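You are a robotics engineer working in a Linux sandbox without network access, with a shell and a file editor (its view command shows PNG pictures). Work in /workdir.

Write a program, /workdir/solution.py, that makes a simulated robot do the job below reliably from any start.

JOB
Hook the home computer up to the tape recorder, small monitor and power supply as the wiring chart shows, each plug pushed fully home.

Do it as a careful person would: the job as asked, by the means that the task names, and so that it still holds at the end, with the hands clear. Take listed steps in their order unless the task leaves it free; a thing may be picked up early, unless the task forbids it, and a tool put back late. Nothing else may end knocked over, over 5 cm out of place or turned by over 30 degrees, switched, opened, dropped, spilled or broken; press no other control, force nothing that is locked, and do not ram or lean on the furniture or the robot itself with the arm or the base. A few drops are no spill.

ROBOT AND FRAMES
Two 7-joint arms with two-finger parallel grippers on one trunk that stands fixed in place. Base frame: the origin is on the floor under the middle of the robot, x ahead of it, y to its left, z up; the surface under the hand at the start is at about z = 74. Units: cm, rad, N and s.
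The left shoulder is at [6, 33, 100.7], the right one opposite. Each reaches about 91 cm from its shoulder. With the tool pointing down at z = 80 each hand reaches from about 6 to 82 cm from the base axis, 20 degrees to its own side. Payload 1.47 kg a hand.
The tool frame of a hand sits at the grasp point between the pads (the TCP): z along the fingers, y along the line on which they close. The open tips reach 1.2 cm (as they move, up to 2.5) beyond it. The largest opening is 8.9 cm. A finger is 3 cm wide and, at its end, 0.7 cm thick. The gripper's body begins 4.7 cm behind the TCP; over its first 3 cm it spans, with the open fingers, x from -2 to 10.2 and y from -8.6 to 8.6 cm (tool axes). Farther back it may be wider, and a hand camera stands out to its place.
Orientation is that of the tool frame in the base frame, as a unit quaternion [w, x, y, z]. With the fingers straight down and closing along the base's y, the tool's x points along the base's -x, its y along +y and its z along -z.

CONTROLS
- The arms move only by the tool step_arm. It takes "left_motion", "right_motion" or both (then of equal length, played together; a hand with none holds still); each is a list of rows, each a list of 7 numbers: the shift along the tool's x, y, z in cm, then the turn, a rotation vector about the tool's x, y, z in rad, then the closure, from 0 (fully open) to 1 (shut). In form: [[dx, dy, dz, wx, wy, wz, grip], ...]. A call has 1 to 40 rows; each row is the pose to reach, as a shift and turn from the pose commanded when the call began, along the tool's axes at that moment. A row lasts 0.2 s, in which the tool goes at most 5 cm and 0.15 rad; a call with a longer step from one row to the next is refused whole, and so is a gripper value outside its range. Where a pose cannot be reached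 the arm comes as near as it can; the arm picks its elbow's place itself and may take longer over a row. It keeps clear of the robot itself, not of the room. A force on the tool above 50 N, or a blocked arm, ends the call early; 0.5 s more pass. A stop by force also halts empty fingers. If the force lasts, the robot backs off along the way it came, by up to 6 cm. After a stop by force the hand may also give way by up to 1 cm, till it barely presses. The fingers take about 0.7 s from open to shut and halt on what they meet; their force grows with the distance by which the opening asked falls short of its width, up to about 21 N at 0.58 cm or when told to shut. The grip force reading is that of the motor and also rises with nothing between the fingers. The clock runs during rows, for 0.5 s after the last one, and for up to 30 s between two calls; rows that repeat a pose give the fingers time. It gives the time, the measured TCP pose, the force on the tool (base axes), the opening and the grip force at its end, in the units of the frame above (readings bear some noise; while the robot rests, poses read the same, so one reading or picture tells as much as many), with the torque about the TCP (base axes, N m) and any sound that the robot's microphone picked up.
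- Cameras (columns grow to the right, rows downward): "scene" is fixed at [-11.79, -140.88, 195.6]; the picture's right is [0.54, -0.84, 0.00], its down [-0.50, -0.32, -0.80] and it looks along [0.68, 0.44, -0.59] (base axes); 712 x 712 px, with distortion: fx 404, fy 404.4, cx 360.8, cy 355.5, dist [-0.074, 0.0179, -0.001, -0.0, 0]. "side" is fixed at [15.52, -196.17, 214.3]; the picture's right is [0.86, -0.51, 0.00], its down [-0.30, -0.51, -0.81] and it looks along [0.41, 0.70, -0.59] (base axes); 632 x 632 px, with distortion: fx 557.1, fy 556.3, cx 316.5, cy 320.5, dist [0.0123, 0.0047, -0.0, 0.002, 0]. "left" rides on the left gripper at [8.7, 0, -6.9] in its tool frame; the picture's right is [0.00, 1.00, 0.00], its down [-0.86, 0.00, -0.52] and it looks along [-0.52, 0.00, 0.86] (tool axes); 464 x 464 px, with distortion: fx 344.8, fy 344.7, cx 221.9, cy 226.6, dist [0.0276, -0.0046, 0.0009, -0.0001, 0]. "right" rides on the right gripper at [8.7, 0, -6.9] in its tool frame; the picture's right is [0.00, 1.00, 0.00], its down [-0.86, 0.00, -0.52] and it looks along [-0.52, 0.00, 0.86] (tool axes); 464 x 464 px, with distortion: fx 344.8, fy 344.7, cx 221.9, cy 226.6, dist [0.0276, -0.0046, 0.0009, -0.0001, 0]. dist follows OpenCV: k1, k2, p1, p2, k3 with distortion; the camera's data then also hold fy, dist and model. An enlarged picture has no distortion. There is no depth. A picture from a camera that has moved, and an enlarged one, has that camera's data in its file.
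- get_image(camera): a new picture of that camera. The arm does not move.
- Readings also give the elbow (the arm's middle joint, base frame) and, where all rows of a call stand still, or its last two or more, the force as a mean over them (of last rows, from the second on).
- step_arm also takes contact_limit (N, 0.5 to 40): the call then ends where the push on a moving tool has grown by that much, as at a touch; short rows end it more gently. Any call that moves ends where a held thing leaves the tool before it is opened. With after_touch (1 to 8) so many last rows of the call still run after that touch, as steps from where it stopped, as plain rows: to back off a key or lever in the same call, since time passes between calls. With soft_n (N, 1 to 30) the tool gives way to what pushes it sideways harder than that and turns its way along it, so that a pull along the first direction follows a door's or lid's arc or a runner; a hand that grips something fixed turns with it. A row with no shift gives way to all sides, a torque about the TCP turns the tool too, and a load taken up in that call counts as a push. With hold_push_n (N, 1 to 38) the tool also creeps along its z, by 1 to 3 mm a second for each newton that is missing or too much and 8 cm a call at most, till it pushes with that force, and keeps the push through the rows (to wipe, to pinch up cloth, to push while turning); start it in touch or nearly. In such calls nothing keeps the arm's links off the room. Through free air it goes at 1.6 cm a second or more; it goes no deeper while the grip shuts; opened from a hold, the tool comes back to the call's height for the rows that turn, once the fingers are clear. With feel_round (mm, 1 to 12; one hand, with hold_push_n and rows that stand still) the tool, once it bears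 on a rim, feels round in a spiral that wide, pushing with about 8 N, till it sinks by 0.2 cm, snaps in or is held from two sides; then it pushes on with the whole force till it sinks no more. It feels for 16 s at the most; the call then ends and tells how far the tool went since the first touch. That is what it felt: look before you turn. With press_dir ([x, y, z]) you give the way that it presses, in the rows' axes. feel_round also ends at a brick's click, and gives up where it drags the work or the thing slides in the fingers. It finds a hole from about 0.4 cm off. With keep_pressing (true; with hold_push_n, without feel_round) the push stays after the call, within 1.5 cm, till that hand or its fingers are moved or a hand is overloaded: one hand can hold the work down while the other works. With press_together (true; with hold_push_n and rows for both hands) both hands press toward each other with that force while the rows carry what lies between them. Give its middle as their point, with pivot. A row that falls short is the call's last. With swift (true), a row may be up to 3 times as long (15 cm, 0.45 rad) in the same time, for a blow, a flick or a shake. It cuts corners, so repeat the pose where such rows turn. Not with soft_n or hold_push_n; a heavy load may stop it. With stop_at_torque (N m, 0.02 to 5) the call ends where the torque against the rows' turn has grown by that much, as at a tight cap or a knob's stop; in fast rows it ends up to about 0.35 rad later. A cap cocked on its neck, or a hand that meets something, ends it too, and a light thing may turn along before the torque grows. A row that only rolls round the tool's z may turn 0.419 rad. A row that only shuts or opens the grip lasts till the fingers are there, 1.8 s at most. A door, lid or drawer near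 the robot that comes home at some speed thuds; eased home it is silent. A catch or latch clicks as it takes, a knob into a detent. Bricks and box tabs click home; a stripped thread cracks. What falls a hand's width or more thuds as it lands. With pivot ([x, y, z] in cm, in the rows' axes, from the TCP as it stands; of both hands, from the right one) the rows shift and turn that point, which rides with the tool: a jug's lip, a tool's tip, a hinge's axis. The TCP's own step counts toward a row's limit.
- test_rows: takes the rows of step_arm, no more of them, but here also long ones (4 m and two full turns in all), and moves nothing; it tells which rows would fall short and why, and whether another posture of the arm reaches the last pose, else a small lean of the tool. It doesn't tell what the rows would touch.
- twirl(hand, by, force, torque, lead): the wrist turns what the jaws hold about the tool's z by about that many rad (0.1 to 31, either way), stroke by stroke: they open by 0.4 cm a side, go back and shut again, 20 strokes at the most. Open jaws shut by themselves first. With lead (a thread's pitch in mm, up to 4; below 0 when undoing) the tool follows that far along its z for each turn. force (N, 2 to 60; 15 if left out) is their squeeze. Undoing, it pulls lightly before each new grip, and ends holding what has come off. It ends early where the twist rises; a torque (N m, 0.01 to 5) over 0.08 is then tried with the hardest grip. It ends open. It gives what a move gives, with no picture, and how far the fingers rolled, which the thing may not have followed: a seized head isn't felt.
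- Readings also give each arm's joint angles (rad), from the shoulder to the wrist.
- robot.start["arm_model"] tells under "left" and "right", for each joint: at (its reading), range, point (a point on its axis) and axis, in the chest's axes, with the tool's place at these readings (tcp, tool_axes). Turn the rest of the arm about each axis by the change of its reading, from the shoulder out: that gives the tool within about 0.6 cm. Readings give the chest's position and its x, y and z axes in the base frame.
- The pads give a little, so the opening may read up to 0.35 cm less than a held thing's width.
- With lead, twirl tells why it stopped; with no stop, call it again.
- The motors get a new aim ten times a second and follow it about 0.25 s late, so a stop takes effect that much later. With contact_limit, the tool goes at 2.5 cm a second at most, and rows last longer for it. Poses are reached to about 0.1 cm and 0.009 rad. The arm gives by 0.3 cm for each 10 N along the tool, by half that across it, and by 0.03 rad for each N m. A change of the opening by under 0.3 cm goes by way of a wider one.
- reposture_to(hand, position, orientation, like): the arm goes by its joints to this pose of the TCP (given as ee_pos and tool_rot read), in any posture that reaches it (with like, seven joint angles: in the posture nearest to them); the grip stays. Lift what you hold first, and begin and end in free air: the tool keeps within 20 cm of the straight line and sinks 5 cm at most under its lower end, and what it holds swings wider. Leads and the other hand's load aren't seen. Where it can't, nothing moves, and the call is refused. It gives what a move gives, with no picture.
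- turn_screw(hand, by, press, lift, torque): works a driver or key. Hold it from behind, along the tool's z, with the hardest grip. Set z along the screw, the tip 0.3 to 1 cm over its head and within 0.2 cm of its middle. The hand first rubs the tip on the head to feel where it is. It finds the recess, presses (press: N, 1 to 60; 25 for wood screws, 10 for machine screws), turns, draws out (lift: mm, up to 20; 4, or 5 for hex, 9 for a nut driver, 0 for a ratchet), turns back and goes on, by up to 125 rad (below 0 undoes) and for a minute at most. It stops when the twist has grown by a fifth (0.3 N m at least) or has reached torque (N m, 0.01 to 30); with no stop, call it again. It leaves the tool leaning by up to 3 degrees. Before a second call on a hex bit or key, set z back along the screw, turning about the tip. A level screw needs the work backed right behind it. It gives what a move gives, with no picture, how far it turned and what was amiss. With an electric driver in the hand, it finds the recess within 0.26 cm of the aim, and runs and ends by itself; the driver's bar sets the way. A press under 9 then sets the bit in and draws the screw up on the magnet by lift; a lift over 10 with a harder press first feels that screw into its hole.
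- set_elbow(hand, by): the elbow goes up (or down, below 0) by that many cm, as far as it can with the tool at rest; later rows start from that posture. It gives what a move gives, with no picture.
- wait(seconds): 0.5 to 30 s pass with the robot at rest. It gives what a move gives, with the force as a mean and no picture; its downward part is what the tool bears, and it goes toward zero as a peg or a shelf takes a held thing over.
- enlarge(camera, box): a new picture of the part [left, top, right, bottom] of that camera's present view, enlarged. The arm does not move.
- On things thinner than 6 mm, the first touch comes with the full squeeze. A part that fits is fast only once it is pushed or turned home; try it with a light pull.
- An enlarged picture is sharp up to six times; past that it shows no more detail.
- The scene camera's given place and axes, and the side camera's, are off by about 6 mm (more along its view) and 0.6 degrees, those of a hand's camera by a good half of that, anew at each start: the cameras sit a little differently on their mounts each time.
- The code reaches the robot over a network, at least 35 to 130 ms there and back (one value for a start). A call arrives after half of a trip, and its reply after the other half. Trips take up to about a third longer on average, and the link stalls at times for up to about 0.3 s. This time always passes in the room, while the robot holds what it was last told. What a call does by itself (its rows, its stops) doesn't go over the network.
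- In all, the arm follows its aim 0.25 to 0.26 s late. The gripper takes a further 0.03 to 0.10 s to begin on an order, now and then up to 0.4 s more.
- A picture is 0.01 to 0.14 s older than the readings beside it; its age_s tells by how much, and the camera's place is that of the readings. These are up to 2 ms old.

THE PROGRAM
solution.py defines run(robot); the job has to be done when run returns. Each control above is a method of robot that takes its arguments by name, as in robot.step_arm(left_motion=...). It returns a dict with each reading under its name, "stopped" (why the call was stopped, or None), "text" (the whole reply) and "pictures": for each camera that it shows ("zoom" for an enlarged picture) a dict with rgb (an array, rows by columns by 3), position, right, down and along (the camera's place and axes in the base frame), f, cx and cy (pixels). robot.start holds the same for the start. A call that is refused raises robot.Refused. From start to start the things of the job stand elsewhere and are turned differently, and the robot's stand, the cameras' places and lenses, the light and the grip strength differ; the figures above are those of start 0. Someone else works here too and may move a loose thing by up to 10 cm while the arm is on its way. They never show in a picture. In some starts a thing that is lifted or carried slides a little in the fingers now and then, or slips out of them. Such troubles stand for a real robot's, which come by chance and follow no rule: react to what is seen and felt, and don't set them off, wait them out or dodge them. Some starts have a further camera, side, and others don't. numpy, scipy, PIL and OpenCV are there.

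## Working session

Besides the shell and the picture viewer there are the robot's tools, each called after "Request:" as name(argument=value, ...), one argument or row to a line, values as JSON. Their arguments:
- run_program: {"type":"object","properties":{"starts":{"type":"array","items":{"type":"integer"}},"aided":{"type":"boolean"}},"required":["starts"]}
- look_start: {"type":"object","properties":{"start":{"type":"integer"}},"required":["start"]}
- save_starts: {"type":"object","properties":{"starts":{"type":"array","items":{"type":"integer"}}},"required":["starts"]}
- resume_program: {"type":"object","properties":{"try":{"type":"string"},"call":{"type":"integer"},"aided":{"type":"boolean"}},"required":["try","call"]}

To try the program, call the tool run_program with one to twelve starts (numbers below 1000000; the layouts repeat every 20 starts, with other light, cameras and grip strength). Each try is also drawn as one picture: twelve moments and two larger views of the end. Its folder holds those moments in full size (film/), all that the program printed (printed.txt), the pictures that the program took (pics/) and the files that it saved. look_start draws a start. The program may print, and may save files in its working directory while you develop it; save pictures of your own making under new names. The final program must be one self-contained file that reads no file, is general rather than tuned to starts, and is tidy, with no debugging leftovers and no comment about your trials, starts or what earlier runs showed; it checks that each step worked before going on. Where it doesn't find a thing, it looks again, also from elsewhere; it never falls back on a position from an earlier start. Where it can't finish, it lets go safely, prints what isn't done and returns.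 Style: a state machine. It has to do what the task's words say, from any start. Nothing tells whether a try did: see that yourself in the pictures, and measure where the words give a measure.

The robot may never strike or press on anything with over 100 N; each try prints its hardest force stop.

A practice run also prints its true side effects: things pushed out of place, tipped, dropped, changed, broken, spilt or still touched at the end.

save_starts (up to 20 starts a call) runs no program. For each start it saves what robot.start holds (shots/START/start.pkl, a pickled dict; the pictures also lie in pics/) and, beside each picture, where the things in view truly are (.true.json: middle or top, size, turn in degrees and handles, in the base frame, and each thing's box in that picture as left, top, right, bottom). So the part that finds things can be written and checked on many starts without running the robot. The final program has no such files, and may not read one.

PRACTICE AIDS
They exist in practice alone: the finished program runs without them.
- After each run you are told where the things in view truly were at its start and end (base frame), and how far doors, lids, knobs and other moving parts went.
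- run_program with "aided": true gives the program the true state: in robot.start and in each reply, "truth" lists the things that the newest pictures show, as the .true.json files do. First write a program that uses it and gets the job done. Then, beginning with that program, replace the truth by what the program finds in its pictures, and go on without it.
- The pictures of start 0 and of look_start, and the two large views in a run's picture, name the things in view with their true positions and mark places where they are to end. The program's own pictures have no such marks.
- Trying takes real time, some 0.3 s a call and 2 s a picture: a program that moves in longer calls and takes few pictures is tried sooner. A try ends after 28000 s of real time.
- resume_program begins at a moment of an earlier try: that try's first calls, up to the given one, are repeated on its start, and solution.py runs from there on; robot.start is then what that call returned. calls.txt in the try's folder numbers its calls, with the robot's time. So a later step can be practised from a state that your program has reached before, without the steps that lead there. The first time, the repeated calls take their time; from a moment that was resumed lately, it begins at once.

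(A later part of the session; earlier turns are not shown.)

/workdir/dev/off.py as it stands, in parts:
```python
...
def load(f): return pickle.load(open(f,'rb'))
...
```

```bash
cd /workdir && head -c 7000 runs/007_start17/printed.txt; echo; head -c 1500 runs/007_start17/calls.txt
```

```text
  r 6  [ 33.92  -9.9  100.83] err [-0.08  0.1  -0.17] F [-0.1 -0.5 -0.1] T [0.01, 0.03, 0.0] w 8.87 0.0 q [ 0.29 -0.52  0.39  2.4   0.12  1.11 -2.55] [] t 1.9 rt 1.4
  repost left [-0.57 -0.98  0.56  2.58  0.51  1.35  2.77] [-0.57 -0.99  0.56  2.58  0.52  1.35  2.76] [ 34.02  26.97 101.02] None 8.9
JOB white 0 tape recorder
plan left 0.96 -40
  l 1  [ 34.    26.98 101.02] err [ 0.   -0.02  0.02] F [0.1 0.2 0.2] T [0.0, 0.01, 0.01] w 2.46 0.0 q [-0.57 -0.99  0.56  2.58  0.52  1.35  2.76] [] t 11.2 rt 1.7
  repost left [-1.23 -0.75  0.96  2.58  0.88  1.    2.19] [-1.21 -0.73  0.95  2.58  0.86  0.99  2.2 ] [43.4  38.52 92.83] None 12.7
  l 3  [43.41 38.67 85.79] err [ 0.01  0.12 -0.08] F [ 0.2 -0.9  0.4] T [-0.01, 0.0, -0.02] w 2.46 0.0 q [-1.28 -0.56  1.16  2.66  0.97  0.71  2.14] [] t 13.8 rt 1.4
  l 3  [43.6  38.54 79.27] err [ 0.2  -0.01 -0.1 ] F [-0.2 -0.6 -0.3] T [0.0, 0.02, 0.0] w 2.46 0.0 q [-1.63 -0.29  1.61  2.68  1.03  0.37  2.07] [] t 15.1 rt 1.3
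  l 5  [43.51 38.48 76.82] err [ 0.11 -0.07 -0.05] F [-0.2 -0.4  0.7] T [0.01, -0.02, 0.01] w 2.46 0.0 q [-1.94 -0.3   1.95  2.66  1.2   0.31  1.94] [] t 16.8 rt 1.8
  l 2  [43.31 38.61 76.82] err [ 0.02 -0.   -0.1 ] F [ 0.4 -0.2 -0.7] T [0.01, 0.01, 0.0] w 2.46 0.0 q [-1.94 -0.29  1.94  2.66  1.2   0.31  1.93] [] t 17.8 rt 1.2
  l 2  [43.35 38.63 76.88] err [-0.03  0.08 -0.09] F [ 0.5 -0.4 -0.5] T [0.03, 0.0, 0.01] w 2.46 0.0 q [-1.93 -0.29  1.94  2.66  1.19  0.31  1.93] [] t 18.7 rt 1.1
  l 4  [43.35 38.63 76.87] err [-0.03  0.08 -0.1 ] F [ 0.1 -0.9 -0.4] T [0.03, 0.02, 0.0] w 1.45 27.3 q [-1.93 -0.29  1.94  2.66  1.19  0.31  1.93] [] t 20.3 rt 2.7
  l 7  [47.49 37.35 78.06] err [-0.06  0.12  0.09] F [-0.3  0.4 -0.4] T [0.02, -0.03, 0.03] w 1.45 28.0 q [-2.   -0.34  2.02  2.56  1.06  0.35  2.17] [] t 22.3 rt 5.3
  l 4  [48.44 37.24 79.24] err [-0.    0.06 -0.03] F [ 0.5 -0.2  0.2] T [-0.02, -0.02, 0.0] w 1.45 27.5 q [-1.95 -0.35  1.95  2.53  0.99  0.39  2.24] [] t 23.9 rt 3.9
  l 2  [48.55 37.26 79.35] err [0.1  0.13 0.05] F [ 0.3 -0.3  0.5] T [-0.02, -0.03, -0.01] w 1.45 27.6 q [-1.94 -0.35  1.94  2.53  0.99  0.39  2.24] [] t 24.9 rt 1.9
  l 2  [48.4  37.05 79.33] err [ 0.06 -0.    0.11] F [-0.3  0.1 -0.7] T [-0.02, -0.01, 0.0] w 1.45 27.5 q [-1.93 -0.35  1.94  2.54  0.98  0.39  2.25] [] t 25.9 rt 2.2
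  l 2  [48.41 37.17 79.25] err [ 0.02 -0.02  0.09] F [-1.1 -0.5 -0.3] T [-0.01, 0.04, -0.01] w 1.45 27.8 q [-1.94 -0.35  1.95  2.53  0.99  0.39  2.24] [] t 26.8 rt 3.2
  l 3  [48.67 37.15 79.22] err [ 0.03 -0.04  0.04] F [ 1.   0.7 -0.2] T [0.02, 0.0, 0.01] w 1.45 27.7 q [-1.96 -0.36  1.96  2.52  1.    0.39  2.24] [] t 28.1 rt 3.1
      depth 0.23 push -2.0 side 1.3 up 0.1 [('white plug', [49.9, 37.1, 77.0], -93.0, 90)]
  l 3  [48.91 37.09 79.3 ] err [ 0.02 -0.11  0.08] F [0.1 0.  0.4] T [0.0, 0.0, -0.01] w 1.45 27.6 q [-1.96 -0.36  1.96  2.52  1.    0.4   2.24] [] t 29.3 rt 3.2
      depth 0.47 push -1.2 side 0.6 up 0.7 [('white plug', [50.2, 37.0, 77.1], -93.0, 90)]
  l 3  [49.13 37.11 79.22] err [-0.01 -0.14  0.02] F [-1.9 -1.6  0.2] T [-0.04, 0.04, -0.04] w 1.45 28.4 q [-1.98 -0.37  1.98  2.51  1.01  0.4   2.23] [] t 30.4 rt 2.4
      depth 0.69 push 0.7 side -1.1 up 0.5 [('white plug', [50.4, 37.0, 77.0], -93.0, 90)]
  l 3  [49.25 37.08 79.27] err [-0.14 -0.19  0.03] F [-3.6 -3.2 -0.1] T [-0.07, 0.09, -0.11] w 1.45 27.9 q [-1.97 -0.38  1.97  2.5   1.    0.41  2.23] [] t 31.6 rt 3.1
      depth 0.81 push 2.4 side -2.8 up 0.2 [('white plug', [50.5, 37.0, 77.0], -93.0, 90)]
  l 3  [49.48 37.11 79.24] err [-0.16 -0.15 -0.  ] F [-3.3 -3.1 -1.9] T [-0.09, 0.09, -0.12] w 1.45 27.9 q [-1.98 -0.38  1.98  2.49  1.01  0.41  2.23] [] t 32.8 rt 2.9
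      depth 1.04 push 2.1 side -2.7 up -1.6 [('white plug', [50.7, 37.0, 77.0], -93.0, 90)]
  l 3  [49.63 37.04 79.24] err [-0.26 -0.13 -0.03] F [-5.9 -0.6  1.1] T [-0.03, 0.13, -0.07] w 1.45 27.7 q [-1.99 -0.39  1.98  2.49  1.01  0.42  2.24] [] t 33.9 rt 2.6
      depth 1.19 push 4.8 side -0.4 up 1.4 [('white plug', [50.9, 37.0, 77.0], -93.0, 90)]
  l 3  [49.68 37.05 79.26] err [-0.46 -0.08 -0.04] F [-7.5 -0.5 -0.3] T [-0.03, 0.15, -0.08] w 1.45 27.6 q [-1.99 -0.39  1.98  2.48  1.    0.42  2.24] [] t 35.1 rt 2.9
      depth 1.24 push 6.4 side -0.3 up 0.0 [('white plug', [50.9, 37.0, 77.0], -93.0, 90)]
  l 3  [49.96 37.06 79.24] err [-0.43 -0.02 -0.06] F [-8.1  0.  -1.4] T [-0.02, 0.19, -0.03] w 1.45 28.1 q [-2.   -0.4   2.    2.48  1.02  0.42  2.23] [] t 36.3 rt 3.3
      depth 1.52 push 7.0 side 0.1 up -1.1 [('white plug', [51.2, 37.0, 77.0], -93.0, 90)]
  l 3  [50.13 37.03 79.23] err [-0.5   0.02 -0.1 ] F [-8.   0.6  0.1] T [0.0, 0.18, 0.03] w 1.45 28.1 q [-2.01 -0.4   2.01  2.47  1.    0.42  2.25] ['heard: snap'] t 37.5 rt 2.3
      depth 1.69 push 6.9 side 0.7 up 0.4 [('white plug', [51.3, 37.0, 77.0], -93.0, 90)]
  l 3  [50.18 37.07 79.22] err [-0.7   0.11 -0.15] F [-11.8  -0.6   2.2] T [-0.04, 0.27, -0.02] w 1.45 28.5 q [-2.03 -0.4   2.02  2.47  1.    0.43  2.24] [] t 38.6 rt 3.9
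      depth 1.74 push 10.7 side -0.7 up 2.5 [('white plug', [51.4, 37.0, 77.0], -93.0, 90)]
  l 3  [50.53 36.93 79.22] err [-0.6   0.06 -0.19] F [-10.2  -0.9   0.5] T [-0.03, 0.24, 0.0] w 1.45 28.0 q [-2.03 -0.41  2.02  2.46  1.01  0.43  2.24] [] t 39.8 rt 3.1
      depth 2.10 push 9.1 side -0.9 up 0.8 [('white plug', [51.8, 36.9, 77.0], -93.0, 90)]
  l 3  [50.83 36.91 79.21] err [-0.55  0.03 -0.25] F [-11.2  -1.8   0. ] T [-0.02, 0.28, -0.03] w 1.45 27.6 q [-2.04 -0.42  2.03  2.44  1.02  0.44  2.24] [] t 41.0 rt 2.6
      depth 2.40 push 10.0 side -1.8 up 0.3 [('white plug', [52.0, 36.8, 77.0], -93.0, 91)]
  l 3  [50.85 36.92 79.22] err [-0.78  0.01 -0.29] F [-13.5  -2.1   1.2] T [-0.05, 0.29, 0.0] w 1.45 28.0 q [-2.04 -0.42  2.03  2.44  1.    0.44  2.24] [] t 42.1 rt 2.9
      depth 2.42 push 12.3 side -2.2 up 1.5 [('white plug', [52.0, 36.9, 77.0], -93.0, 90)]
  l 3  [50.84 36.91 79.21] err [-1.04  0.03 -0.35] F [-18.4  -2.4   3.7] T [-0.04, 0.35, -0.05] w 1.45 27.8 q [-2.04 -0.42  2.03  2.44  1.01  0.44  2.24] [] t 43.3 rt 2.2
      depth 2.41 push 17.2 side -2.8 up 4.0 [('white plug', [52.0, 36.8, 77.0], -93.0, 91)]
  l 2  [50.83 36.9  79.2 ] err [ 0.04 -0.01 -0.01] F [ 3.2 -0.2  0.8] T [0.0, -0.05, -0.01] w 1.45 27.3 q [-2.03 -0.42  2.02  2.45  1.02  0.43  2.24] [] t 44.4 rt 2.7
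  l 3  [50.64 36.95 79.11] err [-0.15  0.04 -0.1 ] F [-0.2 -0.5  0.3] T [0.02, 0.0, -0.01] w 2.61 0.1 q [-2.03 -0.42  2.03  2.45  1.02  0.43  2.24] [] t 45.7 rt 2.2
  l 5  [50.05 37.06 84.18] err [-0.14  0.12 -0.03] F [ 0.  -0.2 -0.4] T [-0.01, -0.05, 0.01] w 2.61 0.0 q [-1.66 -0.34  1.6   2.49  0.78  0.51  2.42] [] t 47.3 rt 1.6
  l 3  [45.18 37.39 91.09] err [-0.02  0.18 -0.12] F [-0.5 -0.1  0.2] T [0.01, 0.04, -0.02] w 2.61 0.0 q [-1.17 -0.61  1.01  2.57  0.8   0.83  2.38] [] t 48.5 rt 1.7
JOB white 1 home computer
plan left 0.96 -40
  l 1  [45.24 37.16 91.92] err [ 0.04 -0.05 -0.08] F [ 0.3 -0.2 -0.3] T [0.01, -0.01, -0.01] w 2.53 0.1 q [-1.16 -0.63  0.99  2.56  0.79  0.86  2.38] [] t 50.3 rt 1.9
  repost left [-0
1 1.9 s step_arm
2 8.9 s reposture_to
3 9.0 s get_image
4 9.1 s enlarge
5 9.2 s enlarge
6 9.2 s get_image
7 9.3 s enlarge
8 9.4 s enlarge
9 11.2 s step_arm
10 12.7 s reposture_to
11 13.8 s step_arm
12 13.9 s get_image
13 15.1 s step_arm
14 15.1 s get_image
15 15.2 s enlarge
16 16.8 s step_arm
17 17.8 s step_arm
18 18.7 s step_arm
19 20.3 s step_arm
20 20.4 s enlarge
21 22.3 s step_arm
22 22.4 s get_image
23 22.5 s enlarge
24 22.6 s enlarge
25 23.9 s step_arm
26 24.9 s step_arm
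27 25.9 s step_arm
28 26.8 s step_arm
29 26.9 s enlarge
30 28.1 s step_arm
31 29.3 s step_arm
32 30.4 s step_arm
33 31.6 s step_arm
34 32.8 s step_arm
35 33.9 s step_arm
36 35.1 s step_arm
37 36.3 s step_arm
38 37.5 s step_arm
39 38.6 s step_arm
40 39.8 s step_arm
41 41.0 s step_arm
42 42.1 s step_arm
43 43.3 s step_arm
44 43.4 s enlarge
45 44.4 s step_arm
46 45.7 s step_arm
47 47.3 s step_arm
48 47.4 s enlarge
49 48.5 s step_arm
50 48.6 s get_image
51 50.3 s step_arm
52 51.5 s reposture_to
53 52.7 s step_arm
54 52.8 s get_image
55 54.0 s step_arm
56 54.0 s get_image
57 54.1 s enlarge
58 55.7 s step_arm
59 56.6 s step_arm
60 57.6 s step_arm
61 59.2 s step_arm
62 59.2 s enlarge
63 61.8 s step_arm
64 61.9 s get_image
65 62.0 s enlarge
66 62.0 s enlarge
67 63.4 s step_arm
68 64.4 s step_arm
69 65.4 s step_arm
70 66.3 s step_arm
71 66.4 s enlarge
72 67.6 s step_arm
73 68.8 s step_arm
74 69.9 s step_arm
75 71.1 s step_arm
76 72.3 s step_arm
77 73.4 s step_arm
78 74.6 s step_arm
79 75.8 s step_arm
80 76.9 s s
```

```bash
cd /workdir && cat shots/0/pics/000_scene.true.json | python3 -c "
import json,sys
d=json.load(sys.stdin)
for t in d['things']: print(t)
" | cut -c1-330; python3 -c "
import pickle
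s=pickle.load(open('shots/0/start.pkl','rb')); print(list(s)); print(s['text'][:600])
k=pickle.load(open('runs/007_start17/k013_white_front.pkl','rb')); print([ (a, getattr(b,'shape',b)) for a,b in k.items() if a not in ('read','truth')]); print(k['truth'])"; cat runs/007_start17/pics/*zoom.json | head -c 700
```

```text
{'name': 'white lead', 'centre': [50.6, 25.8, 74.3], 'corners': [[56.7, 31.3, 74.6], [48.1, 29.4, 74.2], [48.2, 21.5, 74.2], [56.0, 20.5, 74.6]], 'top_z': 74.6, 'box': [126, 371, 152, 388]}
{'name': 'white plug', 'centre': [59.1, 31.2, 74.6], 'size': [1.4, 1.2, 5.2], 'yaw': -91.0, 'tilt': 90, 'foot_top_z': [74.0, 75.2]}
{'name': 'white plug', 'centre': [58.4, 20.8, 74.6], 'size': [1.4, 1.2, 5.2], 'yaw': -82.0, 'tilt': 90, 'foot_top_z': [74.0, 75.2]}
{'name': 'red lead', 'centre': [49.3, 28.9, 74.3], 'corners': [[60.0, 37.5, 74.6], [49.5, 36.0, 74.2], [45.0, 21.5, 74.2], [52.6, 16.4, 74.6]], 'top_z': 74.6, 'box': [120, 362, 150, 392]}
{'name': 'red plug', 'centre': [62.3, 36.9, 74.6], 'size': [1.4, 1.2, 5.2], 'yaw': -105.0, 'tilt': 90, 'foot_top_z': [74.0, 75.2]}
{'name': 'red plug', 'centre': [55.0, 16.0, 74.6], 'size': [1.4, 1.2, 5.2], 'yaw': -98.0, 'tilt': 90, 'foot_top_z': [74.0, 75.2], 'box': [150, 381, 160, 387]}
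{'name': 'yellow lead', 'centre': [45.0, -6.0, 74.3], 'corners': [[55.8, 7.4, 74.6], [46.5, 5.3, 74.2], [42.2, -17.7, 74.2], [49.1, -22.8, 74.6]], 'top_z': 74.6, 'box': [152, 389, 199, 432]}
{'name': 'yellow plug', 'centre': [58.0, 7.0, 74.6], 'size': [1.4, 1.2, 4.8], 'yaw': -102.0, 'tilt': 90, 'foot_top_z': [74.0, 75.2], 'box': [168, 385, 177, 390]}
{'name': 'yellow plug', 'centre': [51.3, -23.3, 74.6], 'size': [1.4, 1.2, 4.8], 'yaw': -102.0, 'tilt': 90, 'foot_top_z': [74.0, 75.2], 'box': [199, 419, 209, 426]}
{'name': 'black lead', 'centre': [57.4, -8.0, 74.4], 'corners': [[70.4, -11.5, 75.8], [58.2, 0.6, 74.6], [50.4, -6.7, 74.2], [57.3, -13.0, 74.2]], 'top_z': 75.8, 'box': [174, 385, 219, 412]}
{'name': 'black plug', 'centre': [61.4, 0.5, 74.6], 'size': [1.4, 1.2, 4.8], 'yaw': -90.0, 'tilt': 90, 'foot_top_z': [74.0, 75.2], 'box': [183, 385, 192, 392]}
{'name': 'small monitor', 'centre': [75.7, -30.1, 84.5], 'size': [21.0, 22.4, 21.0], 'yaw': -100.0, 'tilt': 0, 'foot_top_z': [74.0, 95.0], 'box': [216, 340, 291, 419]}
{'name': 'power supply', 'centre': [80.5, -11.5, 78.5], 'size': [8.0, 19.0, 9.0], 'yaw': -90.0, 'tilt': 0, 'foot_top_z': [74.0, 83.0], 'box': [212, 366, 223, 387]}
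['stopped', 'text', 'clock', 'left_ee_pos', 'left_tool_rot', 'left_ft_force', 'left_ft_torque', 'left_grip_width', 'left_gripper_force', 'left_joint angles', 'left_elbow', 'right_ee_pos', 'right_tool_rot', 'right_ft_force', 'right_ft_torque', 'right_grip_width', 'right_gripper_force', 'right_joint angles', 'right_elbow', 'chest position', 'chest axes', 'pictures', 'arm_model']
clock: 0.0
left_ee_pos: [40.75, 21.92, 110.08]
left_tool_rot: [0.0, 0.0, 1.0, 0.0]
left_ft_force: [0.0, 0.0, -0.4]
left_ft_torque: [0.02, 0.01, -0.02]
left_grip_width: 8.86
left_gripper_force: 0.0
left_joint angles: [0.445, -0.38, -0.108, 2.032, -0.04, 1.489, -2.794]
left_elbow: [0.9, 35.8, 129.79]
right_ee_pos: [44.88, -11.3, 102.51]
right_tool_rot: [0.0, 0.0, 1.0, 0.0]
right_ft_force: [0.6, -0.3, 0.2]
right_ft_torque: [0.01, -0.03, -0.01]
right_grip_width: 8.86
right_gripper_force: 0.1
right_joint angles: [0.585, -0.112, -0.072, 1.997, -0.009, 1.257, -2.625]
right_elbow: [7.8, -32.42, 130.58
[('position', (3,)), ('right', (3,)), ('down', (3,)), ('along', (3,)), ('f', 1405.3), ('cx', 231.6), ('cy', -179.3), ('age_s', 0.071), ('rgb', (464, 464, 3)), ('name', 'white_front'), ('hand', 'left')]
[{'name': 'white lead', 'centre': [38.7, 33.7, 75.2], 'corners': [[47.3, 37.2, 77.0], [38.4, 37.7, 75.4], [34.3, 31.0, 74.2], [40.8, 26.8, 74.6]], 'top_z': 77.0}, {'name': 'white plug', 'centre': [49.7, 37.1, 77.0], 'size': [1.4, 1.2, 5.2], 'yaw': -93.0, 'tilt': 90, 'foot_top_z': [76.4, 77.6]}, {'name': 'white plug', 'centre': [43.1, 26.4, 74.6], 'size': [1.4, 1.2, 5.2], 'yaw': -100.0, 'tilt': 90, 'foot_top_z': [74.0, 75.3]}, {'name': 'red lead', 'centre': [25.9, 27.7, 74.1], 'corners': [[34.3, 16.7, 74.6], [31.8, 40.1, 74.6], [25.3, 37.5, 74.2], [25.4, 19.4, 74.2]], 'top_z': 74.6}, {'name': 'red plug', 'centre':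 [34.2, 40.4, 74.6], 'size': [1.4, 1.2, 5.2], 'yaw': -84.0, 'tilt': 90, 'foot_top_z': [74.0, 75.2]}, {'name': 'red plug', 'centre': [36.7, 17.0, 74.6], 'size': [1.4, 1.2, 5.2], 'yaw': -84.0, 'tilt': 90, 'foot_top_z': [74.0, 75.2]}, {'name': 'yellow lead', 'centre': [30.7, -3.4, 74.3], 'corners': [[39.2, 11.6, 74.6], [30.3, 7.9, 74.2], [29.8, -15.4, 74.2], [37.5, -19.4, 74.6]], 'top_z': 74.6}, {'name': 'yellow plug', 'centre': [41.4, 11.4, 74.6], 'size': [1.4, 1.2, 4.8], 'yaw': -93.0, 'tilt': 90, 'foot_top_z': [74.0, 75.2]}, {'name': 'yellow plug', 'centre': [39.7, -19.5, 74.6], 'size': [1.4, 1.2, 4.8], 'yaw': -93.0, 'tilt': 90, 'foot_top_z': [74.0, 75.2]}, {'name': 'black lead', 'centre': [39.4, -2.2, 74.4], 'corners': [[52.3, -6.0, 75.8], [40.8, 6.3, 74.6], [32.4, -0.3, 74.2], [38.7, -7.2, 74.2]], 'top_z': 75.8}, {'name': 'black plug', 'centre': [43.5, 6.2, 74.6], 'size': [1.4, 1.2, 4.8], 'yaw': -91.0, 'tilt': 90, 'foot_top_z': [74.0, 75.2]}, {'name': 'tape recorder', 'centre': [63.5, 39.4, 77.3], 'size': [14.0, 21.5, 6.5], 'yaw': -93.0, 'tilt': 0, 'foot_top_z': [74.0, 80.5]}, {'name': 'home computer', 'centre': [64.8, 15.0, 77.5], 'size': [30.0, 20.5, 6.9], 'yaw': -90.0, 'tilt': 0, 'foot_top_z': [74.0, 80.9]}, {'name': 'small monitor', 'centre': [60.7, -24.6, 84.5], 'size': [21.0, 22.4, 21.0], 'yaw': -95.0, 'tilt': 0, 'foot_top_z': [74.0, 95.0]}, {'name': 'power supply', 'centre': [62.4, -6.2, 78.5], 'size': [8.0, 19.0, 9.0], 'yaw': -91.0, 'tilt': 0, 'foot_top_z': [74.0, 83.0]}]
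{"position": [24.48, 27.85, 106.77], "right": [0.0855, 0.9963, -0.0008], "down": [0.7706, -0.0655, 0.634], "along": [0.6316, -0.0548, -0.7734], "f": 778.4, "cx": 28.0, "cy": 197.6, "age_s": 0.062}{"position": [24.48, 27.85, 106.77], "right": [0.0856, 0.9963, -0.0009], "down": [0.7706, -0.0656, 0.634], "along": [0.6316, -0.0549, -0.7733], "f": 794.3, "cx": 375.6, "cy": 174.0, "age_s": 0.076}{"position": [24.38, -10.08, 106.5], "right": [-0.0004, 1.0, -0.0024], "down": [0.7752, 0.0018, 0.6317], "along": [0.6317, -0.0016, -0.7752], "f": 786.8, "cx": 59.6, "cy": 181.3, "age_s": 0.063}{"position": [24.38, -10.08, 106.5], "right": [-0.0004, 1.0, -0.0024], "down": [0.7752, 0.0018, 0.6317], "along":
```

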